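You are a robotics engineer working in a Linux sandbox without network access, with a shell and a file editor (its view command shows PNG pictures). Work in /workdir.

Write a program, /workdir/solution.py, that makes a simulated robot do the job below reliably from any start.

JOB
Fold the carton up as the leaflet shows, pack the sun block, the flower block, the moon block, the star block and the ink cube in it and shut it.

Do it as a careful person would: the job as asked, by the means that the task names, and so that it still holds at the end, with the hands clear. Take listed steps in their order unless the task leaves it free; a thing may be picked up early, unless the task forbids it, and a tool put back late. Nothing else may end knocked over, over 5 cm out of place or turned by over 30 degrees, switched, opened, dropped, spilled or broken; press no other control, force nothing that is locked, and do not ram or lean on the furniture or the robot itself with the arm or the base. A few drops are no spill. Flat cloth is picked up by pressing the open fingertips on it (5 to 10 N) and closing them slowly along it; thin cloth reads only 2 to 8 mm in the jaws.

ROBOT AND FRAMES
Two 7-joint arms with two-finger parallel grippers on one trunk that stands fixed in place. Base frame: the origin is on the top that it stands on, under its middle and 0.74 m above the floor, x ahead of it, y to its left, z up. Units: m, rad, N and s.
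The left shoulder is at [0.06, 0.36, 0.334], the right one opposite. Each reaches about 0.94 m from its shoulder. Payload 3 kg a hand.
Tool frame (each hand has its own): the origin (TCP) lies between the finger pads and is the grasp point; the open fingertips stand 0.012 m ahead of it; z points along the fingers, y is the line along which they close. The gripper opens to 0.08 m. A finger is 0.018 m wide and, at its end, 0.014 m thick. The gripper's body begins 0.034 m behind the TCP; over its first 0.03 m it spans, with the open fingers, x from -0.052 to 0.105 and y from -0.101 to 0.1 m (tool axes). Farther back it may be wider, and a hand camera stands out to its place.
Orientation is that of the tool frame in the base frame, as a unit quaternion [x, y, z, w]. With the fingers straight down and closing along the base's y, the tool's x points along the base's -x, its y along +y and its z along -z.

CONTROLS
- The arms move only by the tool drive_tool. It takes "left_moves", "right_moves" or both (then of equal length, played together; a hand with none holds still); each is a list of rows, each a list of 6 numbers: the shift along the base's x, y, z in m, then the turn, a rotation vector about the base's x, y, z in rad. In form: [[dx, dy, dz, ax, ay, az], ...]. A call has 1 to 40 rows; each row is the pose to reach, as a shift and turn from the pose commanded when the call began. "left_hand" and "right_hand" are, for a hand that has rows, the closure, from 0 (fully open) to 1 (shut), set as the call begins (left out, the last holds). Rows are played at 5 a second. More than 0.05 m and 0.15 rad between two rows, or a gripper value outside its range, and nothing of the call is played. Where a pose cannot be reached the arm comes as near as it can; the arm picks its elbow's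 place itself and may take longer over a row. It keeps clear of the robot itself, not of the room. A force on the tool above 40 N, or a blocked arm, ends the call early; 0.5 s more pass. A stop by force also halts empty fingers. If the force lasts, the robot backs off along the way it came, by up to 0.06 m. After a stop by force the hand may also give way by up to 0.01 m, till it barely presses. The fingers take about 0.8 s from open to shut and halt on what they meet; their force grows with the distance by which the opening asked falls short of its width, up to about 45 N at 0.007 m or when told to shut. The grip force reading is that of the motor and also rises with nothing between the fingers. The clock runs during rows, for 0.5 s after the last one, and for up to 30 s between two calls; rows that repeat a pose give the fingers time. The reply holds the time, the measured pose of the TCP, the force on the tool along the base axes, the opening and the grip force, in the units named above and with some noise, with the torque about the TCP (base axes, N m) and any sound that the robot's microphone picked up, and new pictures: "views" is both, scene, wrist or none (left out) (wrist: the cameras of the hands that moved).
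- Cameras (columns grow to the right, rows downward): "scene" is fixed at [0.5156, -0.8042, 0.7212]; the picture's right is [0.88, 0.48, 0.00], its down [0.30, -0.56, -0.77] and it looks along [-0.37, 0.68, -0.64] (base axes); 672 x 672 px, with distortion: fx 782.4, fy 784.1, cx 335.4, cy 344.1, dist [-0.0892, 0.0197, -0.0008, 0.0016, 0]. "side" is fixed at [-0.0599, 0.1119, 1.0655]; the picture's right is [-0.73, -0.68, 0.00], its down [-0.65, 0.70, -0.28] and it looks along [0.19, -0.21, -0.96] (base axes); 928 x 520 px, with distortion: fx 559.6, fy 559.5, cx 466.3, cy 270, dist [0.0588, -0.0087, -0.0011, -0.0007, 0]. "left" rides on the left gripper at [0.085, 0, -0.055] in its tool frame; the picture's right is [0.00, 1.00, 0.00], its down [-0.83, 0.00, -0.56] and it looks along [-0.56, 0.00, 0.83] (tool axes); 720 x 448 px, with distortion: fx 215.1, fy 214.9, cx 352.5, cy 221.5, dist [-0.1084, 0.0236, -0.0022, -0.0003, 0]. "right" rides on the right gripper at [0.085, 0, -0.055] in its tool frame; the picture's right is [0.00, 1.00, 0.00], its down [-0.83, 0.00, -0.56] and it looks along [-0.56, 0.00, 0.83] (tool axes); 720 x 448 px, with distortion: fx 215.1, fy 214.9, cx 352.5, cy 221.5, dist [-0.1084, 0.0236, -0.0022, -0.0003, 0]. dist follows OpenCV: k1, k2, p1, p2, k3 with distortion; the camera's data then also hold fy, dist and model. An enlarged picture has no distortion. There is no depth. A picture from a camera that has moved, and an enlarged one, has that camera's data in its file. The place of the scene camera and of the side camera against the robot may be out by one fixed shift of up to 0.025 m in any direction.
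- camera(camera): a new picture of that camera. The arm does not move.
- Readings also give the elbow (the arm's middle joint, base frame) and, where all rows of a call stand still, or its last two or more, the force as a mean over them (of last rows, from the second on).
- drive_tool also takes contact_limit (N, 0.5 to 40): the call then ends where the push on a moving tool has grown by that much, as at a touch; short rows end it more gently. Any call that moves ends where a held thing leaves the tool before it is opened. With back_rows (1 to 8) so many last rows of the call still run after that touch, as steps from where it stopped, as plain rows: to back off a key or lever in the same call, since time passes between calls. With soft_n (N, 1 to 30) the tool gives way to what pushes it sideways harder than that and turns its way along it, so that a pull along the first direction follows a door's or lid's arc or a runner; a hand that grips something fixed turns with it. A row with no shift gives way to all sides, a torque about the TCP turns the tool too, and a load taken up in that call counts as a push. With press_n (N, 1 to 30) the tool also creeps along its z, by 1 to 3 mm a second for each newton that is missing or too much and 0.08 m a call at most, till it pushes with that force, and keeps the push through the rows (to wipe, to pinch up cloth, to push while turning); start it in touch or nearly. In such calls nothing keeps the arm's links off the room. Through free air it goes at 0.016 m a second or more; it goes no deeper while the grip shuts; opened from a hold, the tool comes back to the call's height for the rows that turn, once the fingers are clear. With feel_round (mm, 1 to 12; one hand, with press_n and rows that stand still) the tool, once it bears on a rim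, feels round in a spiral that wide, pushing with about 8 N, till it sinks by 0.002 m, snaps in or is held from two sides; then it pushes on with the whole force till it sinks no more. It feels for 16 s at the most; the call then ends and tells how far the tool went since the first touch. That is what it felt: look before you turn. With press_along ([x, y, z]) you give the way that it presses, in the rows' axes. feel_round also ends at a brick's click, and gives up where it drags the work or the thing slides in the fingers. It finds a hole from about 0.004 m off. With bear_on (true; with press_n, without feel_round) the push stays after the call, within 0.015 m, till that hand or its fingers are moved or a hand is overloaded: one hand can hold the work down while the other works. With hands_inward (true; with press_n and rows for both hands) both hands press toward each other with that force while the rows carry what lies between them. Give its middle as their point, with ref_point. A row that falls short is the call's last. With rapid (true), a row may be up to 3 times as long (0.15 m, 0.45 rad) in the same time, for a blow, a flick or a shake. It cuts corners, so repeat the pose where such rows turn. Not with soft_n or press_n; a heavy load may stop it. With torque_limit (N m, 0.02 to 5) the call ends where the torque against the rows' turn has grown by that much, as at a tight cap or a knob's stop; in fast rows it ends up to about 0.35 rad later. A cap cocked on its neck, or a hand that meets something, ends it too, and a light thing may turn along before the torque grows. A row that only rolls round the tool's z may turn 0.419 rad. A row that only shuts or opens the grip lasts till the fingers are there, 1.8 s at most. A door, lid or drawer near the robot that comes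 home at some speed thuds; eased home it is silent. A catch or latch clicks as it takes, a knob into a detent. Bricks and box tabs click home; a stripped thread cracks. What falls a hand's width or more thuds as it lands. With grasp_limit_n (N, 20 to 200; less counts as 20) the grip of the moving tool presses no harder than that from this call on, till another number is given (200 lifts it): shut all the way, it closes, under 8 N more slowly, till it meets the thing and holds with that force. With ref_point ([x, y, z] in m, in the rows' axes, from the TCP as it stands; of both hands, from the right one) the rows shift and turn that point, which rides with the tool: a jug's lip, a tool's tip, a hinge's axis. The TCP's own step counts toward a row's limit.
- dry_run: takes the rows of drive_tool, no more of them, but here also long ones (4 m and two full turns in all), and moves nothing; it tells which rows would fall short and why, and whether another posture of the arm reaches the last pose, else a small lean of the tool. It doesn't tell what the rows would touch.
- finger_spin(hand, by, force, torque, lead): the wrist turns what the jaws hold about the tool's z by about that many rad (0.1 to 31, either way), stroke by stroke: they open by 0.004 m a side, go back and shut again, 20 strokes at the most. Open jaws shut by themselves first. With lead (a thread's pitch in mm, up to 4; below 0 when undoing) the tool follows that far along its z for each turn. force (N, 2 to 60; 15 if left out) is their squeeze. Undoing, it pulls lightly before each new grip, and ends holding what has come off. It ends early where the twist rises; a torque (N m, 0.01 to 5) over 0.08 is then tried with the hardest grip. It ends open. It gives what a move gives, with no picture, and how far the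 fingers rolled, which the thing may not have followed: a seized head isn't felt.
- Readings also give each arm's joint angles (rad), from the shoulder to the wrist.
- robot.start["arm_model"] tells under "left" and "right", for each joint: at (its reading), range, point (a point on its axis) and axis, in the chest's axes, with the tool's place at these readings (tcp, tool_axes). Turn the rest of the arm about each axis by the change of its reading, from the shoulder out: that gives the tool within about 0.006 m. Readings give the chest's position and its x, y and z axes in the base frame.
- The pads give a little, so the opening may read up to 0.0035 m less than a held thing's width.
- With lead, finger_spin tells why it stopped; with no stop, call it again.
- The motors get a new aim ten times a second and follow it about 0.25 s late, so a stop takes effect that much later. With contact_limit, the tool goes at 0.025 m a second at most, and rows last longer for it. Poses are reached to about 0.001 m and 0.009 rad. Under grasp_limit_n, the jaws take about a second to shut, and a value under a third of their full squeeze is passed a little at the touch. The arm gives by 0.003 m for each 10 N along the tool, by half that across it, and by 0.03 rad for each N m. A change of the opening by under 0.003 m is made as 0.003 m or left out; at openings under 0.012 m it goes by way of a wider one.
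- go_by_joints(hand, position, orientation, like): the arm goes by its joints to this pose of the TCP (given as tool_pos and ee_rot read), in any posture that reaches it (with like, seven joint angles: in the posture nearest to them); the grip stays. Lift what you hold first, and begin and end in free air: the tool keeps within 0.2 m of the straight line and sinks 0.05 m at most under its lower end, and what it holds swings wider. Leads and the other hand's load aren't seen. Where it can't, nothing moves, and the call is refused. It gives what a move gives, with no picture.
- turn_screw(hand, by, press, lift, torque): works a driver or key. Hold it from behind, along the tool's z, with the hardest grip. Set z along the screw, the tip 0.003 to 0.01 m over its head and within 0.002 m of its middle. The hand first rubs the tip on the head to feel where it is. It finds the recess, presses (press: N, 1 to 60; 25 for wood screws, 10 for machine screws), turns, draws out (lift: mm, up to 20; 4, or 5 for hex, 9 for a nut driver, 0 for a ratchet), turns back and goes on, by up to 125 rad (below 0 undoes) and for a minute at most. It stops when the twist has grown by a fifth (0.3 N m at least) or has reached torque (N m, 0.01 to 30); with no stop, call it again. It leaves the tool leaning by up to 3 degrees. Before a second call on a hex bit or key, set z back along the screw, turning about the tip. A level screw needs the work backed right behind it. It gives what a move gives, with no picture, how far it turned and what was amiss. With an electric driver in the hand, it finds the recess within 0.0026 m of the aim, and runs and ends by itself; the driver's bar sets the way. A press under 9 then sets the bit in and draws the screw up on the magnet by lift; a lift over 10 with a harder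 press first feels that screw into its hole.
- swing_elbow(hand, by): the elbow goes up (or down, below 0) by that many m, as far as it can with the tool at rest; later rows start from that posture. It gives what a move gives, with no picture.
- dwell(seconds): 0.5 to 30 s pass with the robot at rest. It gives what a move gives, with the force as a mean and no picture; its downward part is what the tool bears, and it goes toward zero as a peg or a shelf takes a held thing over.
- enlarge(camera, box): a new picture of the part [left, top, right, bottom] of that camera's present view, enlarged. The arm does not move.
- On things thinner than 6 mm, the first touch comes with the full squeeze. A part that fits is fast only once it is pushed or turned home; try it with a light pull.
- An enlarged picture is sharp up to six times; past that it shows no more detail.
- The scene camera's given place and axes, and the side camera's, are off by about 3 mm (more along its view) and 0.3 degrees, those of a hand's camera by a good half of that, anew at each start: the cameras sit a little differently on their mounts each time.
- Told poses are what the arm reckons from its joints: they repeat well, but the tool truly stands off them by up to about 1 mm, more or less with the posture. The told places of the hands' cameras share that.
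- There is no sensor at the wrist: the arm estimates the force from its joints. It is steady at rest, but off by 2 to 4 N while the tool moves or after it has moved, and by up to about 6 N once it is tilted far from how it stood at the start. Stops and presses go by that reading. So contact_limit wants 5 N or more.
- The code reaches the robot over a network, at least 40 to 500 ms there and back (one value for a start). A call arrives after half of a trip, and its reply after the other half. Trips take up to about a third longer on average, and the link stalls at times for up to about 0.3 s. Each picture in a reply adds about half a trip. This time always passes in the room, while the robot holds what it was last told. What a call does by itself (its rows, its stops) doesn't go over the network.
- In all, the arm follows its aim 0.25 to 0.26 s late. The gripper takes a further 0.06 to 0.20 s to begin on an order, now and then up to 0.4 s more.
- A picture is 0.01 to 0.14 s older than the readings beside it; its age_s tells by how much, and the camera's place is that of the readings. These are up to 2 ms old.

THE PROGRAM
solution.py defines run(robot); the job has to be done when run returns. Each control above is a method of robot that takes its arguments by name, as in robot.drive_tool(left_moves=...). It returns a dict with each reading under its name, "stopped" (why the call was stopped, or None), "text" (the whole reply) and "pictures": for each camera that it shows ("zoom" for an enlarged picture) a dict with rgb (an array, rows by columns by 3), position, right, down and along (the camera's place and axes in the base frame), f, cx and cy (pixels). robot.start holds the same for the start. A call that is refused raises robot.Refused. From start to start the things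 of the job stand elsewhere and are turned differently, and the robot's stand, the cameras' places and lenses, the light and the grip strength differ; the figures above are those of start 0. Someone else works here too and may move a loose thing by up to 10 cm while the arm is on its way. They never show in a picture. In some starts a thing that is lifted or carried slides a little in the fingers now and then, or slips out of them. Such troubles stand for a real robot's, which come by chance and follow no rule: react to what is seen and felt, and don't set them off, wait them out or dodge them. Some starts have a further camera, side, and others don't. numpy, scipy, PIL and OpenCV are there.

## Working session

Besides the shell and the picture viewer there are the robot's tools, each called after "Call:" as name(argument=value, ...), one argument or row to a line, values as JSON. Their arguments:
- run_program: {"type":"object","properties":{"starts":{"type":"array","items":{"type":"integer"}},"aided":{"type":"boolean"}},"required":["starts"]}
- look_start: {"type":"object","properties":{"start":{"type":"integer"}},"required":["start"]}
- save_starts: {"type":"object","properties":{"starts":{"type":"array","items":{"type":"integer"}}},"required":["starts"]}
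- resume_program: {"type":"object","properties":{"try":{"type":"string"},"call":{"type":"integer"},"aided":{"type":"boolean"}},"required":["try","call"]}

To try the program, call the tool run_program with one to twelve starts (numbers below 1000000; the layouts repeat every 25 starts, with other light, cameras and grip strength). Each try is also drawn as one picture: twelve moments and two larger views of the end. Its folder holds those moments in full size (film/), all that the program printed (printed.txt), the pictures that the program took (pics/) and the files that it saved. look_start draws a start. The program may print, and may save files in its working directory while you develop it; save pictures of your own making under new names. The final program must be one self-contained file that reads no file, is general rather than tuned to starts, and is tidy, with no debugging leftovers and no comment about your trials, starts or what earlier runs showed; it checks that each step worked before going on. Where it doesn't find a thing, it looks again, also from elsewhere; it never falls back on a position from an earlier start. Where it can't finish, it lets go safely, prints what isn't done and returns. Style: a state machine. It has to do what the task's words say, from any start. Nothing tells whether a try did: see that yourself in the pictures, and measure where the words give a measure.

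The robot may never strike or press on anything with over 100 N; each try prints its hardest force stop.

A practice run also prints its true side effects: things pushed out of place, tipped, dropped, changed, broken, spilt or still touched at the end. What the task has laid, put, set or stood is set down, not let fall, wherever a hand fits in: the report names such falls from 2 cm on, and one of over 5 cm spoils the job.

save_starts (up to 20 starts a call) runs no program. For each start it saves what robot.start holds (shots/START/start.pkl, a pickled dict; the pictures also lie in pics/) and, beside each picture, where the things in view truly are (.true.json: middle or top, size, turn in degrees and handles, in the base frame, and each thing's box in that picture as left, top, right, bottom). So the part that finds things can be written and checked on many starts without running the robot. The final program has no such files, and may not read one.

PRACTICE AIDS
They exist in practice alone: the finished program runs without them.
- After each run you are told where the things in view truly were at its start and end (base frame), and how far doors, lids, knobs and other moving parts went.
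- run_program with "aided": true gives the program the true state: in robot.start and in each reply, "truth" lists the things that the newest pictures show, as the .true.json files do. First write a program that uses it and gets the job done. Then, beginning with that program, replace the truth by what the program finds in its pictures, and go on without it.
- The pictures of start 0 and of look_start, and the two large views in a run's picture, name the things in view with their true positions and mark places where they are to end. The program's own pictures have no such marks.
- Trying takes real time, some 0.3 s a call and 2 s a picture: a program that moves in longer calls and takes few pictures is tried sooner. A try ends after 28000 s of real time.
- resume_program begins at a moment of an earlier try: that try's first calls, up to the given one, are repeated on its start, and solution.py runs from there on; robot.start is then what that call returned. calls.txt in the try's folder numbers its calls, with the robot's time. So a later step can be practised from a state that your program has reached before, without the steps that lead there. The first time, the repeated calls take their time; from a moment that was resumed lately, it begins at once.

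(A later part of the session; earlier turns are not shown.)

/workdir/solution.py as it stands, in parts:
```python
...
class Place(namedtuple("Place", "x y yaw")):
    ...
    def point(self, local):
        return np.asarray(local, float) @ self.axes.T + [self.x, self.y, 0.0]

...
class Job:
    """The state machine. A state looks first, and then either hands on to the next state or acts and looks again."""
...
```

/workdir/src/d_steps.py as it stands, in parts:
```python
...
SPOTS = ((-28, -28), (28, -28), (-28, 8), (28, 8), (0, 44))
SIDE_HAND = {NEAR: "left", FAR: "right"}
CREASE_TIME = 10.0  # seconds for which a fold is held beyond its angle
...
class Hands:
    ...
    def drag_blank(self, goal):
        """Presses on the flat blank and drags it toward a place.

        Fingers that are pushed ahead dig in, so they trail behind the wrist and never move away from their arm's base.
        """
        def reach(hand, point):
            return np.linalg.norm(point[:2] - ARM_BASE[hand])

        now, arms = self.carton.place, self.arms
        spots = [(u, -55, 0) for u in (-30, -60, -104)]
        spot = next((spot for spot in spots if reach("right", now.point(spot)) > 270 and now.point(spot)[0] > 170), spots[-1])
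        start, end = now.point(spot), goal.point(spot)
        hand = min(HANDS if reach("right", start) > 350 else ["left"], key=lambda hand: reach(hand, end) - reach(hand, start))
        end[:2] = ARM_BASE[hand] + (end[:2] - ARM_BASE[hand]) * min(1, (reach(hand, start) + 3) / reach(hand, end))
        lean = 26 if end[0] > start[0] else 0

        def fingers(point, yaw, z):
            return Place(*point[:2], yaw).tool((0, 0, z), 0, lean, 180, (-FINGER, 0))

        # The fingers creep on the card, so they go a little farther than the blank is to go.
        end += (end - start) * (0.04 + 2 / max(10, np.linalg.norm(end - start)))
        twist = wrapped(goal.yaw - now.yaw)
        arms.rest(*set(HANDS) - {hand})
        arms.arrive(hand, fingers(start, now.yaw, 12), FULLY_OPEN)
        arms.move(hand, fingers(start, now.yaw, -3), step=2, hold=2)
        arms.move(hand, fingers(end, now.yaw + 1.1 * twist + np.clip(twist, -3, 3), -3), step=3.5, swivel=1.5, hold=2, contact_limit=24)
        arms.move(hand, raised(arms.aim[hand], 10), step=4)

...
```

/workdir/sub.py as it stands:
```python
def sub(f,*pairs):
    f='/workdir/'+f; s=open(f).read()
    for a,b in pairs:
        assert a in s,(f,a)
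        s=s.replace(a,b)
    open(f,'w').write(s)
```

Call:
run_program(
  starts=[130,132,118,145,109,111],
  aided=true,
)

```text
start 130: the program ran to its end; ended at 211 s after 102 calls; force stops 0; side effects: order tray was pushed out of place; picture: runs/078_start130/film.png
truly, at the start (base frame, m): carton middle [0.183, -0.108, 0.002], turned -146.0 degrees; sun block middle [0.022, 0.133, 0.014], turned -85.0 degrees; carton inside top [0.184, -0.109, 0.003], turned -146.0 degrees; flower block middle [0.082, 0.138, 0.014], turned -85.0 degrees; moon block middle [0.204, 0.15, 0.014], turned -85.0 degrees; star block middle [0.265, 0.156, 0.014], turned -85.0 degrees; ink cube middle [0.143, 0.144, 0.014], turned -85.0 degrees; box folding leaflet middle [0.51, -0.051, 0.133], turned -89.0 degrees; yellow t-shirt middle [0.481, 0.349, 0.036], its own corners (two of the hem, then the upper outer ends) [[0.402, 0.345, 0.005], [0.474, 0.353, 0.005], [0.53, 0.251, 0.005], [0.426, 0.426, 0.005]], the middle of its top edge [0.565, 0.326, 0.009], 20% lying open; blue basket middle [0.478, 0.34, 0.04], turned -90.0 degrees; carton left back ear middle [0.324, -0.128, 0.002], turned to 0.0 degrees (shut 90.0, open 0.0); carton left lid wing middle [0.369, -0.212, 0.002], turned to 0.0 degrees (shut 90.0, open 0.0); carton left side middle [0.271, -0.048, 0.002], turned to -0.0 degrees (shut 90.0, open 0.0)
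truly, at the end (base frame, m): carton middle [0.24, -0.114, 0.002], turned -169.0 degrees; sun block middle [0.059, 0.211, 0.014], turned -90.0 degrees; carton inside top [0.24, -0.115, 0.003], turned -169.0 degrees; flower block middle [0.12, 0.212, 0.014], turned -90.0 degrees; moon block middle [0.242, 0.212, 0.014], turned -90.0 degrees; star block middle [0.303, 0.212, 0.014], turned -90.0 degrees; ink cube middle [0.181, 0.212, 0.014], turned -90.0 degrees; carton front wall middle [0.221, -0.019, 0.002], turned to 0.0 degrees (shut 90.0, open 0.0); carton wall top middle [0.216, 0.008, 0.002], turned to 0.3 degrees (shut 90.0, open 0.0); carton left front ear middle [0.325, 0.002, 0.002], turned to 0.0 degrees (shut 90.0, open 0.0); carton left side middle [0.344, -0.094, 0.002], turned to 0.1 degrees (shut 90.0, open 0.0); carton inner wall middle [0.211, 0.035, 0.002], turned to -0.0 degrees (shut 90.0, open 0.0); carton right front ear middle [0.117, -0.038, 0.002], turned to 0.0 degrees (shut 90.0, open 0.0); carton right side middle [0.135, -0.134, 0.002], turned to 0.1 degrees (shut 90.0, open 0.0); carton back wall middle [0.258, -0.208, 0.002], turned to -0.0 degrees (shut 90.0, open 0.0); carton left back ear middle [0.362, -0.188, 0.002], turned to 0.1 degrees (shut 90.0, open 0.0)
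truly, parts that move: carton left back ear turns from 90 (shut) to 0 (open) degrees: 0 at the start, 0 to 0.1 on the way, 0.1 at the end; carton left lid wing turns from 90 (shut) to 0 (open) degrees: 0 at the start, 0 to 0 on the way, 0 at the end; carton left side turns from 90 (shut) to 0 (open) degrees: -0 at the start, -0 to 0.1 on the way, 0.1 at the end; carton lid flap turns from 90 (shut) to 0 (open) degrees: 0 at the start, 0 to 0 on the way, -0 at the end; carton left front ear turns from 90 (shut) to 0 (open) degrees: -0 at the start, -0 to -0 on the way, 0 at the end; carton front wall turns from 90 (shut) to 0 (open) degrees: -0 at the start, -0 to -0 on the way, 0 at the end; carton wall top turns from 90 (shut) to 0 (open) degrees: -0 at the start, -0 to 0.3 on the way, 0.3 at the end; carton right lid wing turns from 90 (shut) to 0 (open) degrees: 0 at the start, 0 to 0 on the way, 0 at the end

start 132: the program ran to its end; ended at 102 s after 49 calls; force stops 0; side effects: order tray was pushed out of place; picture: runs/078_start132/film.png
truly, at the start (base frame, m): carton middle [0.107, -0.189, 0.002], turned 162.0 degrees; sun block middle [0.035, 0.104, 0.014], turned -85.0 degrees; carton inside top [0.107, -0.19, 0.003], turned 162.0 degrees; flower block middle [0.096, 0.109, 0.014], turned -85.0 degrees; moon block middle [0.218, 0.119, 0.014], turned -85.0 degrees; star block middle [0.278, 0.125, 0.014], turned -85.0 degrees; ink cube middle [0.157, 0.114, 0.014], turned -85.0 degrees; yellow t-shirt middle [0.481, 0.299, 0.036], its own corners (two of the hem, then the upper outer ends) [[0.402, 0.295, 0.005], [0.474, 0.303, 0.005], [0.53, 0.201, 0.005], [0.426, 0.376, 0.005]], the middle of its top edge [0.565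, 0.276, 0.009], 20% lying open; box folding leaflet middle [0.401, -0.256, 0.133], turned -92.0 degrees; blue basket middle [0.478, 0.29, 0.04], turned -90.0 degrees
truly, at the end (base frame, m): carton middle [0.251, -0.121, 0.002], turned -180.0 degrees; sun block middle [0.058, 0.211, 0.014], turned -90.0 degrees; carton inside top [0.251, -0.122, 0.003], turned -180.0 degrees; flower block middle [0.119, 0.211, 0.014], turned -90.0 degrees; moon block middle [0.241, 0.212, 0.014], turned -90.0 degrees; star block middle [0.302, 0.212, 0.014], turned -90.0 degrees; ink cube middle [0.18, 0.212, 0.014], turned -90.0 degrees; carton back wall middle [0.252, -0.217, 0.002], turned to -0.0 degrees (shut 90.0, open 0.0); carton left side middle [0.357, -0.12, 0.002], turned to 0.0 degrees (shut 90.0, open 0.0); carton left back ear middle [0.358, -0.215, 0.002], turned to 0.1 degrees (shut 90.0, open 0.0); carton front wall middle [0.251, -0.024, 0.002], turned to -0.0 degrees (shut 90.0, open 0.0); carton right side middle [0.145, -0.121, 0.002], turned to 0.0 degrees (shut 90.0, open 0.0); carton right back ear middle [0.146, -0.217, 0.002], turned to 0.1 degrees (shut 90.0, open 0.0); carton left front ear middle [0.357, -0.022, 0.002], turned to 0.0 degrees (shut 90.0, open 0.0); carton wall top middle [0.25, 0.004, 0.002], turned to 0.3 degrees (shut 90.0, open 0.0); carton lid middle [0.253, -0.308, 0.002], turned to 0.0 degrees (shut 90.0, open 0.0)
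truly, parts that move: carton inner wall turns from 90 (shut) to 0 (open) degrees: 0 at the start, 0 to 0 on the way, -0 at the end; carton wall top turns from 90 (shut) to 0 (open) degrees: -0 at the start, -0 to 0.3 on the way, 0.3 at the end; carton left front ear turns from 90 (shut) to 0 (open) degrees: -0 at the start, -0 to -0 on the way, 0 at the end; carton front wall turns from 90 (shut) to 0 (open) degrees: -0 at the start, -0 to -0 on the way, -0 at the end; carton left lid wing turns from 90 (shut) to 0 (open) degrees: 0 at the start, 0 to 0 on the way, 0 at the end; carton left back ear turns from 90 (shut) to 0 (open) degrees: 0 at the start, 0 to 0.1 on the way, 0.1 at the end; carton left side turns from 90 (shut) to 0 (open) degrees: -0 at the start, -0 to -0 on the way, 0 at the end; carton right front ear turns from 90 (shut) to 0 (open) degrees: -0 at the start, -0 to -0 on the way, 0 at the end

start 118: the program ran to its end; ended at 197 s after 92 calls; force stops 0; side effects: order tray was pushed out of place; picture: runs/078_start118/film.png
truly, at the start (base frame, m): carton middle [0.158, -0.137, 0.002], turned 147.0 degrees; sun block middle [0.033, 0.158, 0.014], turned -96.0 degrees; carton inside top [0.157, -0.139, 0.003], turned 147.0 degrees; flower block middle [0.094, 0.152, 0.014], turned -96.0 degrees; moon block middle [0.215, 0.139, 0.014], turned -96.0 degrees; star block middle [0.276, 0.132, 0.014], turned -96.0 degrees; ink cube middle [0.154, 0.145, 0.014], turned -96.0 degrees; yellow t-shirt middle [0.481, 0.35, 0.036], its own corners (two of the hem, then the upper outer ends) [[0.402, 0.345, 0.005], [0.474, 0.353, 0.005], [0.53, 0.251, 0.005], [0.426, 0.426, 0.005]], the middle of its top edge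 [0.565, 0.327, 0.009], 20% lying open; blue basket middle [0.478, 0.34, 0.04], turned -90.0 degrees; box folding leaflet middle [0.419, -0.222, 0.133], turned -96.0 degrees
truly, at the end (base frame, m): carton middle [0.247, -0.119, 0.002], turned 177.0 degrees; sun block middle [0.058, 0.212, 0.014], turned -90.0 degrees; carton inside top [0.246, -0.121, 0.003], turned 177.0 degrees; flower block middle [0.119, 0.212, 0.014], turned -90.0 degrees; moon block middle [0.241, 0.211, 0.014], turned -90.0 degrees; star block middle [0.302, 0.211, 0.014], turned -90.0 degrees; ink cube middle [0.18, 0.212, 0.014], turned -90.0 degrees; carton back wall middle [0.241, -0.215, 0.002], turned to -0.0 degrees (shut 90.0, open 0.0); carton left side middle [0.353, -0.125, 0.002], turned to 0.1 degrees (shut 90.0, open 0.0); carton left back ear middle [0.347, -0.22, 0.002], turned to 0.0 degrees (shut 90.0, open 0.0); carton front wall middle [0.252, -0.023, 0.002], turned to -0.0 degrees (shut 90.0, open 0.0); carton right side middle [0.141, -0.113, 0.002], turned to 0.0 degrees (shut 90.0, open 0.0); carton right back ear middle [0.136, -0.209, 0.002], turned to 0.0 degrees (shut 90.0, open 0.0); carton left front ear middle [0.358, -0.027, 0.002], turned to 0.0 degrees (shut 90.0, open 0.0); carton wall top middle [0.253, 0.005, 0.002], turned to 0.4 degrees (shut 90.0, open 0.0); carton lid middle [0.236, -0.306, 0.002], turned to 0.0 degrees (shut 90.0, open 0.0)
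truly, parts that move: carton left front ear turns from 90 (shut) to 0 (open) degrees: -0 at the start, -0 to -0 on the way, 0 at the end; carton inner wall turns from 90 (shut) to 0 (open) degrees: 0 at the start, 0 to 0 on the way, 0 at the end; carton wall top turns from 90 (shut) to 0 (open) degrees: -0 at the start, -0 to 0.5 on the way, 0.4 at the end; carton front wall turns from 90 (shut) to 0 (open) degrees: -0 at the start, -0 to -0 on the way, -0 at the end; carton right front ear turns from 90 (shut) to 0 (open) degrees: -0 at the start, -0 to -0 on the way, 0 at the end; carton left lid wing turns from 90 (shut) to 0 (open) degrees: 0 at the start, 0 to 0 on the way, 0 at the end; carton left back ear turns from 90 (shut) to 0 (open) degrees: 0 at the start, 0 to 0 on the way, 0 at the end; carton left side turns from 90 (shut) to 0 (open) degrees: -0 at the start, -0 to 0.1 on the way, 0.1 at the end

start 145: the program ran to its end; ended at 180 s after 82 calls; force stops 0; side effects: order tray was pushed out of place; picture: runs/078_start145/film.png
truly, at the start (base frame, m): carton middle [0.244, -0.094, 0.002], turned -165.0 degrees; sun block middle [0.041, 0.163, 0.014], turned -95.0 degrees; carton inside top [0.245, -0.095, 0.003], turned -165.0 degrees; flower block middle [0.102, 0.158, 0.014], turned -95.0 degrees; moon block middle [0.223, 0.148, 0.014], turned -95.0 degrees; star block middle [0.284, 0.144, 0.014], turned -95.0 degrees; ink cube middle [0.162, 0.153, 0.014], turned -95.0 degrees; yellow t-shirt middle [0.481, 0.349, 0.036], its own corners (two of the hem, then the upper outer ends) [[0.402, 0.345, 0.005], [0.474, 0.353, 0.005], [0.53, 0.251, 0.005], [0.426, 0.426, 0.005]], the middle of its top edge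 [0.565, 0.326, 0.009], 20% lying open; box folding leaflet middle [0.515, -0.046, 0.133], turned -88.0 degrees; blue basket middle [0.478, 0.34, 0.04], turned -90.0 degrees; carton left front ear middle [0.322, 0.028, 0.002], turned to -0.0 degrees (shut 90.0, open 0.0); carton left side middle [0.347, -0.066, 0.002], turned to -0.0 degrees (shut 90.0, open 0.0)
truly, at the end (base frame, m): carton middle [0.252, -0.121, 0.002], turned -177.0 degrees; sun block middle [0.058, 0.212, 0.014], turned -90.0 degrees; carton inside top [0.252, -0.123, 0.003], turned -177.0 degrees; flower block middle [0.119, 0.212, 0.014], turned -90.0 degrees; moon block middle [0.241, 0.212, 0.014], turned -90.0 degrees; star block middle [0.302, 0.212, 0.014], turned -90.0 degrees; ink cube middle [0.18, 0.211, 0.014], turned -90.0 degrees; carton back wall middle [0.256, -0.218, 0.002], turned to 0.0 degrees (shut 90.0, open 0.0); carton left side middle [0.358, -0.116, 0.002], turned to 0.1 degrees (shut 90.0, open 0.0); carton left back ear middle [0.362, -0.212, 0.002], turned to 0.1 degrees (shut 90.0, open 0.0); carton front wall middle [0.247, -0.025, 0.002], turned to 0.0 degrees (shut 90.0, open 0.0); carton right side middle [0.146, -0.127, 0.002], turned to 0.2 degrees (shut 90.0, open 0.0); carton left front ear middle [0.353, -0.019, 0.002], turned to 0.0 degrees (shut 90.0, open 0.0); carton right back ear middle [0.151, -0.222, 0.002], turned to 0.1 degrees (shut 90.0, open 0.0); carton wall top middle [0.246, 0.003, 0.002], turned to 0.2 degrees (shut 90.0, open 0.0); carton lid middle [0.261, -0.308, 0.002], turned to -0.0 degrees (shut 90.0, open 0.0)
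truly, parts that move: carton left front ear turns from 90 (shut) to 0 (open) degrees: -0 at the start, -0 to -0 on the way, 0 at the end; carton left side turns from 90 (shut) to 0 (open) degrees: -0 at the start, -0 to 0.1 on the way, 0.1 at the end; carton lid flap turns from 90 (shut) to 0 (open) degrees: 0 at the start, 0 to 0 on the way, -0 at the end; carton front wall turns from 90 (shut) to 0 (open) degrees: -0 at the start, -0 to -0 on the way, 0 at the end; carton wall top turns from 90 (shut) to 0 (open) degrees: -0 at the start, -0 to 0.2 on the way, 0.2 at the end; carton inner wall turns from 90 (shut) to 0 (open) degrees: 0 at the start, 0 to 0 on the way, -0 at the end; carton right front ear turns from 90 (shut) to 0 (open) degrees: -0 at the start, -0 to -0 on the way, 0 at the end; carton lid turns from 90 (shut) to 0 (open) degrees: 0 at the start, 0 to 0 on the way, -0 at the end

start 109: the program ran to its end; ended at 193 s after 99 calls; force stops 0; side effects: order tray was pushed out of place; picture: runs/078_start109/film.png
truly, at the start (base frame, m): carton middle [0.191, -0.113, 0.002], turned 148.0 degrees; sun block middle [0.041, 0.165, 0.014], turned -97.0 degrees; carton inside top [0.19, -0.115, 0.003], turned 148.0 degrees; flower block middle [0.102, 0.157, 0.014], turned -97.0 degrees; moon block middle [0.223, 0.141, 0.014], turned -97.0 degrees; star block middle [0.283, 0.133, 0.014], turned -97.0 degrees; ink cube middle [0.162, 0.149, 0.014], turned -97.0 degrees; box folding leaflet middle [0.497, -0.111, 0.133], turned -99.0 degrees; yellow t-shirt middle [0.481, 0.349, 0.036], its own corners (two of the hem, then the upper outer ends) [[0.402, 0.345, 0.005], [0.474, 0.353, 0.005], [0.53, 0.251,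 0.005], [0.426, 0.426, 0.005]], the middle of its top edge [0.565, 0.326, 0.009], 20% lying open; blue basket middle [0.478, 0.34, 0.04], turned -90.0 degrees; carton left front ear middle [0.333, -0.086, 0.002], turned to -0.0 degrees (shut 90.0, open 0.0); carton left side middle [0.282, -0.169, 0.002], turned to -0.0 degrees (shut 90.0, open 0.0); carton inner wall middle [0.271, 0.016, 0.002], turned to 0.0 degrees (shut 90.0, open 0.0); carton wall top middle [0.257, -0.008, 0.002], turned to -0.0 degrees (shut 90.0, open 0.0); carton front wall middle [0.242, -0.032, 0.002], turned to -0.0 degrees (shut 90.0, open 0.0); carton left back ear middle [0.231, -0.251, 0.002], turned to 0.0 degrees (shut 90.0, open 0.0)
truly, at the end (base frame, m): carton middle [0.24, -0.116, 0.002], turned 173.0 degrees; sun block middle [0.058, 0.212, 0.014], turned -90.0 degrees; carton inside top [0.24, -0.118, 0.003], turned 173.0 degrees; flower block middle [0.119, 0.212, 0.014], turned -90.0 degrees; moon block middle [0.241, 0.212, 0.014], turned -90.0 degrees; star block middle [0.302, 0.212, 0.014], turned -90.0 degrees; ink cube middle [0.18, 0.212, 0.014], turned -90.0 degrees; carton front wall middle [0.252, -0.02, 0.002], turned to 0.0 degrees (shut 90.0, open 0.0); carton wall top middle [0.256, 0.007, 0.002], turned to 0.2 degrees (shut 90.0, open 0.0); carton left front ear middle [0.358, -0.032, 0.002], turned to 0.0 degrees (shut 90.0, open 0.0); carton left side middle [0.346, -0.129, 0.002], turned to 0.0 degrees (shut 90.0, open 0.0); carton inner wall middle [0.259, 0.035, 0.002], turned to -0.0 degrees (shut 90.0, open 0.0); carton right front ear middle [0.147, -0.006, 0.002], turned to 0.0 degrees (shut 90.0, open 0.0); carton right side middle [0.135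, -0.103, 0.002], turned to 0.0 degrees (shut 90.0, open 0.0); carton back wall middle [0.228, -0.211, 0.002], turned to -0.0 degrees (shut 90.0, open 0.0); carton left back ear middle [0.334, -0.224, 0.002], turned to 0.0 degrees (shut 90.0, open 0.0)
truly, parts that move: carton left front ear turns from 90 (shut) to 0 (open) degrees: -0 at the start, -0 to -0 on the way, 0 at the end; carton left side turns from 90 (shut) to 0 (open) degrees: -0 at the start, -0 to -0 on the way, 0 at the end; carton inner wall turns from 90 (shut) to 0 (open) degrees: 0 at the start, 0 to 0 on the way, -0 at the end; carton wall top turns from 90 (shut) to 0 (open) degrees: -0 at the start, -0 to 0.2 on the way, 0.2 at the end; carton front wall turns from 90 (shut) to 0 (open) degrees: -0 at the start, -0 to -0 on the way, 0 at the end; carton left back ear turns from 90 (shut) to 0 (open) degrees: 0 at the start, 0 to 0 on the way, 0 at the end; carton right front ear turns from 90 (shut) to 0 (open) degrees: -0 at the start, -0 to -0 on the way, 0 at the end; carton right side turns from 90 (shut) to 0 (open) degrees: -0 at the start, -0 to -0 on the way, 0 at the end

start 111: the program ran to its end; ended at 87 s after 41 calls; force stops 0; side effects: order tray was pushed out of place; picture: runs/078_start111/film.png
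truly, at the start (base frame, m): carton middle [0.138, -0.196, 0.002], turned -176.0 degrees; sun block middle [0.025, 0.113, 0.014], turned -90.0 degrees; carton inside top [0.138, -0.198, 0.003], turned -176.0 degrees; flower block middle [0.086, 0.113, 0.014], turned -90.0 degrees; moon block middle [0.208, 0.113, 0.014], turned -90.0 degrees; star block middle [0.269, 0.113, 0.014], turned -90.0 degrees; ink cube middle [0.147, 0.113, 0.014], turned -90.0 degrees; yellow t-shirt middle [0.481, 0.3, 0.036], its own corners (two of the hem, then the upper outer ends) [[0.402, 0.295, 0.005], [0.474, 0.303, 0.005], [0.53, 0.201, 0.005], [0.426, 0.376, 0.005]], the middle of its top edge [0.565, 0.277, 0.009], 20% lying open; blue basket middle [0.478, 0.29, 0.04], turned -90.0 degrees; box folding leaflet middle [0.445, -0.177, 0.133], turned -81.0 degrees; carton left front ear middle [0.237, -0.092, 0.002], turned to -0.0 degrees (shut 90.0, open 0.0); carton left side middle [0.244, -0.189, 0.002], turned to -0.0 degrees (shut 90.0, open 0.0)
truly, at the end (base frame, m): carton middle [0.25, -0.12, 0.002], turned 177.0 degrees; sun block middle [0.059, 0.212, 0.014], turned -90.0 degrees; carton inside top [0.25, -0.121, 0.003], turned 177.0 degrees; flower block middle [0.12, 0.213, 0.014], turned -90.0 degrees; moon block middle [0.242, 0.213, 0.014], turned -90.0 degrees; star block middle [0.303, 0.213, 0.014], turned -90.0 degrees; ink cube middle [0.181, 0.213, 0.014], turned -90.0 degrees; carton back wall middle [0.244, -0.216, 0.002], turned to -0.0 degrees (shut 90.0, open 0.0); carton right side middle [0.144, -0.114, 0.002], turned to 0.0 degrees (shut 90.0, open 0.0); carton right back ear middle [0.139, -0.209, 0.002], turned to 0.0 degrees (shut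 90.0, open 0.0); carton left side middle [0.356, -0.126, 0.002], turned to -0.0 degrees (shut 90.0, open 0.0); carton front wall middle [0.255, -0.024, 0.002], turned to 0.0 degrees (shut 90.0, open 0.0); carton left back ear middle [0.35, -0.221, 0.002], turned to 0.1 degrees (shut 90.0, open 0.0); carton wall top middle [0.257, 0.004, 0.002], turned to -0.0 degrees (shut 90.0, open 0.0); carton lid middle [0.239, -0.307, 0.002], turned to 0.0 degrees (shut 90.0, open 0.0); carton right front ear middle [0.15, -0.016, 0.002], turned to 0.0 degrees (shut 90.0, open 0.0)
truly, parts that move: carton left front ear turns from 90 (shut) to 0 (open) degrees: -0 at the start, -0 to -0 on the way, 0 at the end; carton left side turns from 90 (shut) to 0 (open) degrees: -0 at the start, -0 to -0 on the way, -0 at the end; carton left lid wing turns from 90 (shut) to 0 (open) degrees: 0 at the start, 0 to 0 on the way, 0 at the end; carton lid flap turns from 90 (shut) to 0 (open) degrees: 0 at the start, 0 to 0 on the way, 0 at the end; carton inner wall turns from 90 (shut) to 0 (open) degrees: 0 at the start, 0 to 0 on the way, -0 at the end; carton wall top turns from 90 (shut) to 0 (open) degrees: -0 at the start, -0 to -0 on the way, -0 at the end; carton front wall turns from 90 (shut) to 0 (open) degrees: -0 at the start, -0 to -0 on the way, 0 at the end; carton left back ear turns from 90 (shut) to 0 (open) degrees: 0 at the start, 0 to 0.1 on the way, 0.1 at the end
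```

```bash
cd /workdir; for d in $(ls -d runs/* | tail -6); do ./lg $(basename $d) | grep -v STATE | cut -c1-150; done
```

```text
/workdir/runs/078_start109
#4   truth [ 191. -113.  148.] 
#32   truth [ 191. -113.  148.] 
#40   truth [ 217. -107.  159.] 
#48   truth [ 223. -106.  162.] 
#58   truth [ 228. -111.  165.] 
#66   truth [ 230. -111.  167.] 
#76   truth [ 233. -113.  169.] 
#84   truth [ 235. -113.  170.] 
#94   truth [ 239. -115.  172.] 
#99 too often place_blank
/workdir/runs/078_start111
#4   truth [ 138. -196.  184.] 
#32   truth [ 138. -196.  184.] 
#41   truth [ 250. -120.  177.] 
/workdir/runs/078_start118
#4   truth [ 158. -137.  147.] 
#32   truth [ 158. -137.  147.] 
#40   truth [ 232. -117.  169.] 
#48   truth [ 237. -115.  171.] 
#56   truth [ 240. -115.  173.] 
#66   truth [ 242. -116.  174.] 
#76   truth [ 243. -117.  175.] 
#84   truth [ 244. -118.  176.] 
#92   truth [ 247. -119.  177.] 
/workdir/runs/078_start130
#4   truth [ 183. -108.  214.] 
#32   truth [ 183. -108.  214.] 
#36 drive l=180,-46,18 F=-2,-1,1 op=80 STOP stopped in row 4 (left hand): the force on the tool changed by as much as was asked; the commanded pose no
#40   truth [ 187. -106.  212.] 
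#44 drive l=188,-43,18 F=-2,0,-0 op=80 STOP stopped in row 5 (left hand): the force on the tool changed by as much as was asked; the commanded pose no
#48   truth [ 194. -103.  210.] 
#52 drive l=211,-34,18 F=-0,-1,1 op=80 STOP stopped in row 10 (left hand): the force on the tool changed by as much as was asked; the commanded pose n
#56   truth [206. -96. 204.] 
#61 drive r=213,-35,18 F=-2,-0,1 op=80 STOP stopped in row 4 (right hand): the force on the tool changed by as much as was asked; the commanded pose n
#66   truth [211. -98. 203.] 
#71 drive r=223,-39,18 F=-0,1,-0 op=80 STOP stopped in row 5 (right hand): the force on the tool changed by as much as was asked; the commanded pose n
#76   truth [ 217. -101.  200.] 
#81 drive r=235,-44,18 F=-0,1,-1 op=80 STOP stopped in row 6 (right hand): the force on the tool changed by as much as was asked; the commanded pose n
#86   truth [ 224. -105.  198.] 
#91 drive r=249,-51,18 F=-2,0,-1 op=80 STOP stopped in row 7 (right hand): the force on the tool changed by as much as was asked; the commanded pose n
#96   truth [ 234. -111.  193.] 
#101 drive r=257,-54,18 F=-2,-1,-1 op=80 STOP stopped in row 5 (right hand): the force on the tool changed by as much as was asked; the commanded pose
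#102 too often place_blank
/workdir/runs/078_start132
#4   truth [ 107. -189.  162.] 
#32   truth [ 107. -189.  162.] 
#41   truth [ 254. -133.  180.] 
#49   truth [ 251. -121.  180.] 
/workdir/runs/078_start145
#4   truth [244. -94. 195.] 
#32   truth [244. -94. 195.] 
#37 drive r=263,-40,18 F=-0,-1,2 op=80 STOP stopped in row 5 (right hand): the force on the tool changed by as much as was asked; the commanded pose n
#42   truth [ 248. -100.  193.] 
#52   truth [ 253. -117.  186.] 
#62   truth [ 254. -120.  185.] 
#72   truth [ 253. -121.  184.] 
#82   truth [ 252. -121.  183.] 
```

```bash
cd /workdir && python3 - <<'E'
from sub import sub
sub('src/d_steps.py',('''        spots = [(u, -55, 0) for u in (-30, -60, -104)]
        spot = next((spot for spot in spots if reach("right", now.point(spot)) > 270 and now.point(spot)[0] > 170), spots[-1])
        start, end = now.point(spot), goal.point(spot)
''','''        start, end = now.point(DRAG_SPOT), goal.point(DRAG_SPOT)
'''),('SIDE_HAND =','DRAG_SPOT = (-106, -58, 0)  # one finger on the far wall and one on its front ear\nSIDE_HAND ='))
E
./mk; ./fk 5 20 7 4 18 22 11 9 2>&1 | grep "drag\|Error" | cut -c1-200; cat >> solution.py <<'E'
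def _stop(self): raise SystemExit
Job.fold_sides=_stop
E
```

```text
ok None
```

Call:
run_program(
  starts=[155,143,145,134,114,123],
  aided=true,
)

```text
start 155: the program ran to its end; ended at 164 s after 82 calls; force stops 0; side effects: order tray was pushed out of place; picture: runs/079_start155/film.png
truly, at the start (base frame, m): carton middle [0.183, -0.108, 0.002], turned -146.0 degrees; sun block middle [0.022, 0.133, 0.014], turned -85.0 degrees; carton inside top [0.184, -0.109, 0.003], turned -146.0 degrees; flower block middle [0.082, 0.138, 0.014], turned -85.0 degrees; moon block middle [0.204, 0.15, 0.014], turned -85.0 degrees; star block middle [0.265, 0.156, 0.014], turned -85.0 degrees; ink cube middle [0.143, 0.144, 0.014], turned -85.0 degrees; box folding leaflet middle [0.51, -0.051, 0.133], turned -89.0 degrees; yellow t-shirt middle [0.481, 0.349, 0.036], its own corners (two of the hem, then the upper outer ends) [[0.402, 0.345, 0.005], [0.474, 0.353, 0.005], [0.53, 0.251, 0.005], [0.426, 0.426, 0.005]], the middle of its top edge [0.565, 0.326, 0.009], 20% lying open; blue basket middle [0.478, 0.34, 0.04], turned -90.0 degrees; carton left lid wing middle [0.369, -0.212, 0.002], turned to 0.0 degrees (shut 90.0, open 0.0); carton left back ear middle [0.324, -0.128, 0.002], turned to 0.0 degrees (shut 90.0, open 0.0); carton left side middle [0.271, -0.048, 0.002], turned to -0.0 degrees (shut 90.0, open 0.0); carton lid middle [0.288, -0.263, 0.002], turned to 0.0 degrees (shut 90.0, open 0.0); carton back wall middle [0.237, -0.188, 0.002], turned to -0.0 degrees (shut 90.0, open 0.0); carton lid flap middle [0.336, -0.334, 0.002], turned to 0.0 degrees (shut 90.0, open 0.0)
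truly, at the end (base frame, m): carton middle [0.245, -0.119, 0.002], turned 178.0 degrees; sun block middle [0.059, 0.211, 0.014], turned -90.0 degrees; carton inside top [0.245, -0.12, 0.003], turned 178.0 degrees; flower block middle [0.12, 0.211, 0.014], turned -90.0 degrees; moon block middle [0.242, 0.212, 0.014], turned -90.0 degrees; star block middle [0.303, 0.212, 0.014], turned -90.0 degrees; ink cube middle [0.181, 0.211, 0.014], turned -90.0 degrees; carton back wall middle [0.242, -0.215, 0.002], turned to 0.0 degrees (shut 90.0, open 0.0); carton left side middle [0.351, -0.122, 0.002], turned to -0.0 degrees (shut 90.0, open 0.0); carton left back ear middle [0.348, -0.218, 0.002], turned to 0.1 degrees (shut 90.0, open 0.0); carton right side middle [0.139, -0.115, 0.002], turned to 0.0 degrees (shut 90.0, open 0.0); carton front wall middle [0.248, -0.023, 0.002], turned to 0.0 degrees (shut 90.0, open 0.0); carton right back ear middle [0.136, -0.211, 0.002], turned to 0.1 degrees (shut 90.0, open 0.0); carton wall top middle [0.249, 0.005, 0.002], turned to -0.0 degrees (shut 90.0, open 0.0); carton left front ear middle [0.354, -0.025, 0.002], turned to 0.0 degrees (shut 90.0, open 0.0); carton lid middle [0.239, -0.306, 0.002], turned to -0.0 degrees (shut 90.0, open 0.0)
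truly, parts that move: carton left lid wing turns from 90 (shut) to 0 (open) degrees: 0 at the start, 0 to 0 on the way, 0 at the end; carton left back ear turns from 90 (shut) to 0 (open) degrees: 0 at the start, 0 to 0.1 on the way, 0.1 at the end; carton left side turns from 90 (shut) to 0 (open) degrees: -0 at the start, -0 to -0 on the way, -0 at the end; carton lid turns from 90 (shut) to 0 (open) degrees: 0 at the start, 0 to 0 on the way, -0 at the end; carton back wall turns from 90 (shut) to 0 (open) degrees: -0 at the start, -0 to -0 on the way, 0 at the end; carton lid flap turns from 90 (shut) to 0 (open) degrees: 0 at the start, 0 to 0 on the way, 0 at the end; carton left front ear turns from 90 (shut) to 0 (open) degrees: -0 at the start, -0 to -0 on the way, 0 at the end; carton front wall turns from 90 (shut) to 0 (open) degrees: -0 at the start, -0 to -0 on the way, 0 at the end

start 143: the program ran to its end; ended at 89 s after 40 calls; force stops 0; side effects: order tray was pushed out of place; picture: runs/079_start143/film.png
truly, at the start (base frame, m): carton middle [0.158, -0.137, 0.002], turned 147.0 degrees; sun block middle [0.033, 0.158, 0.014], turned -96.0 degrees; carton inside top [0.157, -0.139, 0.003], turned 147.0 degrees; flower block middle [0.094, 0.152, 0.014], turned -96.0 degrees; moon block middle [0.215, 0.139, 0.014], turned -96.0 degrees; star block middle [0.276, 0.132, 0.014], turned -96.0 degrees; ink cube middle [0.154, 0.145, 0.014], turned -96.0 degrees; yellow t-shirt middle [0.481, 0.349, 0.036], its own corners (two of the hem, then the upper outer ends) [[0.402, 0.345, 0.005], [0.474, 0.353, 0.005], [0.53, 0.251, 0.005], [0.426, 0.426, 0.005]], the middle of its top edge [0.565, 0.326, 0.009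], 20% lying open; blue basket middle [0.478, 0.34, 0.04], turned -90.0 degrees; box folding leaflet middle [0.418, -0.223, 0.133], turned -96.0 degrees; carton left front ear middle [0.3, -0.114, 0.002], turned to -0.0 degrees (shut 90.0, open 0.0)
truly, at the end (base frame, m): carton middle [0.253, -0.126, 0.002], turned 180.0 degrees; sun block middle [0.058, 0.212, 0.014], turned -90.0 degrees; carton inside top [0.253, -0.128, 0.003], turned 180.0 degrees; flower block middle [0.119, 0.212, 0.014], turned -90.0 degrees; moon block middle [0.241, 0.212, 0.014], turned -90.0 degrees; star block middle [0.302, 0.212, 0.014], turned -90.0 degrees; ink cube middle [0.18, 0.212, 0.014], turned -90.0 degrees; carton back wall middle [0.252, -0.222, 0.002], turned to -0.0 degrees (shut 90.0, open 0.0); carton right side middle [0.147, -0.125, 0.002], turned to 0.0 degrees (shut 90.0, open 0.0); carton right back ear middle [0.146, -0.221, 0.002], turned to 0.1 degrees (shut 90.0, open 0.0); carton front wall middle [0.254, -0.03, 0.002], turned to 0.0 degrees (shut 90.0, open 0.0); carton left side middle [0.359, -0.127, 0.002], turned to -0.0 degrees (shut 90.0, open 0.0); carton left back ear middle [0.358, -0.223, 0.002], turned to 0.1 degrees (shut 90.0, open 0.0); carton wall top middle [0.254, -0.002, 0.002], turned to -0.0 degrees (shut 90.0, open 0.0); carton right front ear middle [0.148, -0.028, 0.002], turned to 0.1 degrees (shut 90.0, open 0.0); carton lid middle [0.251, -0.313, 0.002], turned to 0.0 degrees (shut 90.0, open 0.0)
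truly, parts that move: carton left front ear turns from 90 (shut) to 0 (open) degrees: -0 at the start, -0 to -0 on the way, 0 at the end; carton inner wall turns from 90 (shut) to 0 (open) degrees: 0 at the start, 0 to 0 on the way, -0 at the end; carton wall top turns from 90 (shut) to 0 (open) degrees: -0 at the start, -0 to -0 on the way, -0 at the end; carton front wall turns from 90 (shut) to 0 (open) degrees: -0 at the start, -0 to -0 on the way, 0 at the end; carton right front ear turns from 90 (shut) to 0 (open) degrees: -0 at the start, -0 to 0.1 on the way, 0.1 at the end; carton left lid wing turns from 90 (shut) to 0 (open) degrees: 0 at the start, 0 to 0 on the way, 0 at the end; carton left back ear turns from 90 (shut) to 0 (open) degrees: 0 at the start, 0 to 0.1 on the way, 0.1 at the end; carton left side turns from 90 (shut) to 0 (open) degrees: -0 at the start, -0 to -0 on the way, -0 at the end

start 145: the program ran to its end; ended at 119 s after 52 calls; force stops 0; side effects: order tray was pushed out of place; picture: runs/079_start145/film.png
truly, at the start (base frame, m): carton middle [0.244, -0.094, 0.002], turned -165.0 degrees; sun block middle [0.041, 0.163, 0.014], turned -95.0 degrees; carton inside top [0.245, -0.095, 0.003], turned -165.0 degrees; flower block middle [0.102, 0.158, 0.014], turned -95.0 degrees; moon block middle [0.223, 0.148, 0.014], turned -95.0 degrees; star block middle [0.284, 0.144, 0.014], turned -95.0 degrees; ink cube middle [0.162, 0.153, 0.014], turned -95.0 degrees; yellow t-shirt middle [0.481, 0.349, 0.036], its own corners (two of the hem, then the upper outer ends) [[0.402, 0.345, 0.005], [0.474, 0.353, 0.005], [0.53, 0.251, 0.005], [0.426, 0.426, 0.005]], the middle of its top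 edge [0.565, 0.326, 0.009], 20% lying open; box folding leaflet middle [0.515, -0.046, 0.133], turned -88.0 degrees; blue basket middle [0.478, 0.34, 0.04], turned -90.0 degrees; carton left front ear middle [0.322, 0.028, 0.002], turned to -0.0 degrees (shut 90.0, open 0.0); carton left side middle [0.347, -0.066, 0.002], turned to -0.0 degrees (shut 90.0, open 0.0)
truly, at the end (base frame, m): carton middle [0.252, -0.116, 0.002], turned 180.0 degrees; sun block middle [0.059, 0.212, 0.014], turned -90.0 degrees; carton inside top [0.252, -0.118, 0.003], turned 180.0 degrees; flower block middle [0.12, 0.212, 0.014], turned -90.0 degrees; moon block middle [0.242, 0.212, 0.014], turned -90.0 degrees; star block middle [0.303, 0.213, 0.014], turned -90.0 degrees; ink cube middle [0.181, 0.212, 0.014], turned -90.0 degrees; carton back wall middle [0.251, -0.213, 0.002], turned to 0.0 degrees (shut 90.0, open 0.0); carton left side middle [0.358, -0.117, 0.002], turned to 0.0 degrees (shut 90.0, open 0.0); carton left back ear middle [0.357, -0.213, 0.002], turned to 0.1 degrees (shut 90.0, open 0.0); carton front wall middle [0.253, -0.02, 0.002], turned to 0.0 degrees (shut 90.0, open 0.0); carton right side middle [0.146, -0.115, 0.002], turned to 0.0 degrees (shut 90.0, open 0.0); carton right back ear middle [0.145, -0.211, 0.002], turned to 0.1 degrees (shut 90.0, open 0.0); carton left front ear middle [0.359, -0.02, 0.002], turned to 0.0 degrees (shut 90.0, open 0.0); carton lid middle [0.251, -0.304, 0.002], turned to 0.0 degrees (shut 90.0, open 0.0); carton wall top middle [0.253, 0.008, 0.002], turned to -0.0 degrees (shut 90.0, open 0.0)
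truly, parts that move: carton left front ear turns from 90 (shut) to 0 (open) degrees: -0 at the start, -0 to -0 on the way, 0 at the end; carton left side turns from 90 (shut) to 0 (open) degrees: -0 at the start, -0 to -0 on the way, 0 at the end; carton lid flap turns from 90 (shut) to 0 (open) degrees: 0 at the start, 0 to 0 on the way, 0 at the end; carton front wall turns from 90 (shut) to 0 (open) degrees: -0 at the start, -0 to -0 on the way, 0 at the end; carton wall top turns from 90 (shut) to 0 (open) degrees: -0 at the start, -0 to -0 on the way, -0 at the end; carton inner wall turns from 90 (shut) to 0 (open) degrees: 0 at the start, 0 to 0 on the way, -0 at the end; carton right front ear turns from 90 (shut) to 0 (open) degrees: -0 at the start, -0 to -0 on the way, 0 at the end; carton lid turns from 90 (shut) to 0 (open) degrees: 0 at the start, 0 to 0 on the way, 0 at the end

start 134: the program ran to its end; ended at 81 s after 40 calls; force stops 0; side effects: order tray was pushed out of place; picture: runs/079_start134/film.png
truly, at the start (base frame, m): carton middle [0.191, -0.113, 0.002], turned 148.0 degrees; sun block middle [0.041, 0.165, 0.014], turned -97.0 degrees; carton inside top [0.19, -0.115, 0.003], turned 148.0 degrees; flower block middle [0.102, 0.157, 0.014], turned -97.0 degrees; moon block middle [0.223, 0.141, 0.014], turned -97.0 degrees; star block middle [0.283, 0.133, 0.014], turned -97.0 degrees; ink cube middle [0.162, 0.149, 0.014], turned -97.0 degrees; box folding leaflet middle [0.497, -0.111, 0.133], turned -99.0 degrees; yellow t-shirt middle [0.481, 0.349, 0.036], its own corners (two of the hem, then the upper outer ends) [[0.402, 0.345, 0.005], [0.474, 0.353, 0.005], [0.53, 0.251, 0.005],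 [0.426, 0.426, 0.005]], the middle of its top edge [0.565, 0.326, 0.009], 20% lying open; blue basket middle [0.478, 0.34, 0.04], turned -90.0 degrees; carton left front ear middle [0.333, -0.086, 0.002], turned to -0.0 degrees (shut 90.0, open 0.0); carton left side middle [0.282, -0.169, 0.002], turned to -0.0 degrees (shut 90.0, open 0.0); carton inner wall middle [0.271, 0.016, 0.002], turned to 0.0 degrees (shut 90.0, open 0.0); carton wall top middle [0.257, -0.008, 0.002], turned to -0.0 degrees (shut 90.0, open 0.0)
truly, at the end (base frame, m): carton middle [0.25, -0.122, 0.002], turned 178.0 degrees; sun block middle [0.058, 0.212, 0.014], turned -90.0 degrees; carton inside top [0.25, -0.124, 0.003], turned 178.0 degrees; flower block middle [0.119, 0.212, 0.014], turned -90.0 degrees; moon block middle [0.241, 0.212, 0.014], turned -90.0 degrees; star block middle [0.302, 0.212, 0.014], turned -90.0 degrees; ink cube middle [0.18, 0.212, 0.014], turned -90.0 degrees; carton back wall middle [0.247, -0.218, 0.002], turned to -0.0 degrees (shut 90.0, open 0.0); carton right side middle [0.144, -0.119, 0.002], turned to 0.0 degrees (shut 90.0, open 0.0); carton right back ear middle [0.141, -0.215, 0.002], turned to 0.0 degrees (shut 90.0, open 0.0); carton left side middle [0.356, -0.126, 0.002], turned to -0.0 degrees (shut 90.0, open 0.0); carton front wall middle [0.253, -0.026, 0.002], turned to 0.0 degrees (shut 90.0, open 0.0); carton left back ear middle [0.353, -0.221, 0.002], turned to 0.1 degrees (shut 90.0, open 0.0); carton wall top middle [0.254, 0.002, 0.002], turned to -0.0 degrees (shut 90.0, open 0.0); carton right front ear middle [0.147, -0.021, 0.002], turned to 0.0 degrees (shut 90.0, open 0.0); carton lid middle [0.244, -0.309, 0.002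], turned to 0.0 degrees (shut 90.0, open 0.0)
truly, parts that move: carton left front ear turns from 90 (shut) to 0 (open) degrees: -0 at the start, -0 to -0 on the way, -0 at the end; carton left side turns from 90 (shut) to 0 (open) degrees: -0 at the start, -0 to -0 on the way, -0 at the end; carton inner wall turns from 90 (shut) to 0 (open) degrees: 0 at the start, 0 to 0 on the way, -0 at the end; carton wall top turns from 90 (shut) to 0 (open) degrees: -0 at the start, -0 to -0 on the way, -0 at the end; carton front wall turns from 90 (shut) to 0 (open) degrees: -0 at the start, -0 to -0 on the way, 0 at the end; carton right front ear turns from 90 (shut) to 0 (open) degrees: -0 at the start, -0 to -0 on the way, 0 at the end; carton right side turns from 90 (shut) to 0 (open) degrees: -0 at the start, -0 to -0 on the way, 0 at the end; carton left lid wing turns from 90 (shut) to 0 (open) degrees: 0 at the start, 0 to 0 on the way, 0 at the end

start 114: the program ran to its end; ended at 76 s after 40 calls; force stops 0; side effects: order tray was pushed out of place; picture: runs/079_start114/film.png
truly, at the start (base frame, m): carton middle [0.207, -0.119, 0.002], turned 167.0 degrees; sun block middle [0.071, 0.15, 0.014], turned -101.0 degrees; carton inside top [0.207, -0.121, 0.003], turned 167.0 degrees; flower block middle [0.131, 0.138, 0.014], turned -101.0 degrees; moon block middle [0.251, 0.115, 0.014], turned -101.0 degrees; star block middle [0.311, 0.103, 0.014], turned -101.0 degrees; ink cube middle [0.191, 0.127, 0.014], turned -101.0 degrees; yellow t-shirt middle [0.481, 0.349, 0.036], its own corners (two of the hem, then the upper outer ends) [[0.402, 0.345, 0.005], [0.474, 0.353, 0.005], [0.53, 0.251, 0.005], [0.426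, 0.426, 0.005]], the middle of its top edge [0.565, 0.326, 0.009], 20% lying open; blue basket middle [0.478, 0.34, 0.04], turned -90.0 degrees; box folding leaflet middle [0.519, -0.086, 0.133], turned -91.0 degrees; carton left side middle [0.311, -0.142, 0.002], turned to -0.0 degrees (shut 90.0, open 0.0); carton left front ear middle [0.332, -0.047, 0.002], turned to -0.0 degrees (shut 90.0, open 0.0); carton left back ear middle [0.29, -0.236, 0.002], turned to 0.0 degrees (shut 90.0, open 0.0)
truly, at the end (base frame, m): carton middle [0.252, -0.123, 0.002], turned -179.0 degrees; sun block middle [0.058, 0.212, 0.014], turned -90.0 degrees; carton inside top [0.252, -0.125, 0.003], turned -179.0 degrees; flower block middle [0.119, 0.212, 0.014], turned -90.0 degrees; moon block middle [0.241, 0.212, 0.014], turned -90.0 degrees; star block middle [0.302, 0.212, 0.014], turned -90.0 degrees; ink cube middle [0.18, 0.211, 0.014], turned -90.0 degrees; carton back wall middle [0.254, -0.219, 0.002], turned to 0.0 degrees (shut 90.0, open 0.0); carton right side middle [0.146, -0.125, 0.002], turned to 0.0 degrees (shut 90.0, open 0.0); carton right back ear middle [0.148, -0.221, 0.002], turned to 0.0 degrees (shut 90.0, open 0.0); carton left side middle [0.358, -0.122, 0.002], turned to -0.0 degrees (shut 90.0, open 0.0); carton front wall middle [0.251, -0.027, 0.002], turned to 0.0 degrees (shut 90.0, open 0.0); carton left back ear middle [0.36, -0.217, 0.002], turned to 0.1 degrees (shut 90.0, open 0.0); carton wall top middle [0.25, 0.001, 0.002], turned to -0.0 degrees (shut 90.0, open 0.0); carton right front ear middle [0.145, -0.027, 0.002], turned to 0.1 degrees (shut 90.0, open 0.0); carton lid middle [0.255, -0.31, 0.002], turned to -0.0 degrees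 (shut 90.0, open 0.0)
truly, parts that move: carton left side turns from 90 (shut) to 0 (open) degrees: -0 at the start, -0 to -0 on the way, -0 at the end; carton left front ear turns from 90 (shut) to 0 (open) degrees: -0 at the start, -0 to -0 on the way, -0 at the end; carton left back ear turns from 90 (shut) to 0 (open) degrees: 0 at the start, 0 to 0.1 on the way, 0.1 at the end; carton left lid wing turns from 90 (shut) to 0 (open) degrees: 0 at the start, 0 to 0 on the way, 0 at the end; carton wall top turns from 90 (shut) to 0 (open) degrees: -0 at the start, -0 to -0 on the way, -0 at the end; carton inner wall turns from 90 (shut) to 0 (open) degrees: 0 at the start, 0 to 0 on the way, -0 at the end; carton front wall turns from 90 (shut) to 0 (open) degrees: -0 at the start, -0 to -0 on the way, 0 at the end; carton right front ear turns from 90 (shut) to 0 (open) degrees: -0 at the start, -0 to 0.1 on the way, 0.1 at the end

start 123: the program ran to its end; ended at 110 s after 50 calls; force stops 0; side effects: order tray was pushed out of place; picture: runs/079_start123/film.png
truly, at the start (base frame, m): carton middle [0.167, -0.091, 0.002], turned 160.0 degrees; sun block middle [0.045, 0.144, 0.014], turned -91.0 degrees; carton inside top [0.166, -0.092, 0.003], turned 160.0 degrees; flower block middle [0.106, 0.142, 0.014], turned -91.0 degrees; moon block middle [0.228, 0.14, 0.014], turned -91.0 degrees; star block middle [0.289, 0.138, 0.014], turned -91.0 degrees; ink cube middle [0.167, 0.141, 0.014], turned -91.0 degrees; box folding leaflet middle [0.462, -0.05, 0.133], turned -87.0 degrees; yellow t-shirt middle [0.481, 0.349, 0.036], its own corners (two of the hem, then the upper outer ends) [[0.402, 0.345, 0.005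], [0.474, 0.353, 0.005], [0.53, 0.251, 0.005], [0.426, 0.426, 0.005]], the middle of its top edge [0.565, 0.326, 0.009], 20% lying open; blue basket middle [0.478, 0.34, 0.04], turned -90.0 degrees; carton left front ear middle [0.3, -0.035, 0.002], turned to -0.0 degrees (shut 90.0, open 0.0); carton left side middle [0.267, -0.127, 0.002], turned to -0.0 degrees (shut 90.0, open 0.0); carton inner wall middle [0.219, 0.052, 0.002], turned to 0.0 degrees (shut 90.0, open 0.0); carton wall top middle [0.21, 0.026, 0.002], turned to -0.0 degrees (shut 90.0, open 0.0); carton front wall middle [0.2, 0.0, 0.002], turned to -0.0 degrees (shut 90.0, open 0.0); carton left back ear middle [0.234, -0.217, 0.002], turned to 0.0 degrees (shut 90.0, open 0.0)
truly, at the end (base frame, m): carton middle [0.252, -0.116, 0.002], turned 178.0 degrees; sun block middle [0.058, 0.212, 0.014], turned -90.0 degrees; carton inside top [0.252, -0.117, 0.003], turned 178.0 degrees; flower block middle [0.119, 0.212, 0.014], turned -90.0 degrees; moon block middle [0.241, 0.212, 0.014], turned -90.0 degrees; star block middle [0.302, 0.212, 0.014], turned -90.0 degrees; ink cube middle [0.18, 0.212, 0.014], turned -90.0 degrees; carton back wall middle [0.249, -0.212, 0.002], turned to 0.0 degrees (shut 90.0, open 0.0); carton left side middle [0.358, -0.119, 0.002], turned to 0.0 degrees (shut 90.0, open 0.0); carton left back ear middle [0.355, -0.215, 0.002], turned to 0.1 degrees (shut 90.0, open 0.0); carton right side middle [0.145, -0.112, 0.002], turned to 0.0 degrees (shut 90.0, open 0.0); carton front wall middle [0.255, -0.019, 0.002], turned to 0.0 degrees (shut 90.0, open 0.0); carton right back ear middle [0.143, -0.208, 0.002], turned to 0.1 degrees (shut 90.0, open 0.0);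 carton lid middle [0.246, -0.303, 0.002], turned to 0.0 degrees (shut 90.0, open 0.0); carton wall top middle [0.255, 0.008, 0.002], turned to -0.0 degrees (shut 90.0, open 0.0); carton left front ear middle [0.361, -0.022, 0.002], turned to 0.0 degrees (shut 90.0, open 0.0)
truly, parts that move: carton left front ear turns from 90 (shut) to 0 (open) degrees: -0 at the start, -0 to -0 on the way, 0 at the end; carton left side turns from 90 (shut) to 0 (open) degrees: -0 at the start, -0 to -0 on the way, 0 at the end; carton inner wall turns from 90 (shut) to 0 (open) degrees: 0 at the start, 0 to 0 on the way, -0 at the end; carton wall top turns from 90 (shut) to 0 (open) degrees: -0 at the start, -0 to -0 on the way, -0 at the end; carton front wall turns from 90 (shut) to 0 (open) degrees: -0 at the start, -0 to -0 on the way, 0 at the end; carton left back ear turns from 90 (shut) to 0 (open) degrees: 0 at the start, 0 to 0.1 on the way, 0.1 at the end; carton right front ear turns from 90 (shut) to 0 (open) degrees: -0 at the start, -0 to 0.1 on the way, 0.1 at the end; carton left lid wing turns from 90 (shut) to 0 (open) degrees: 0 at the start, 0 to 0 on the way, 0 at the end
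```

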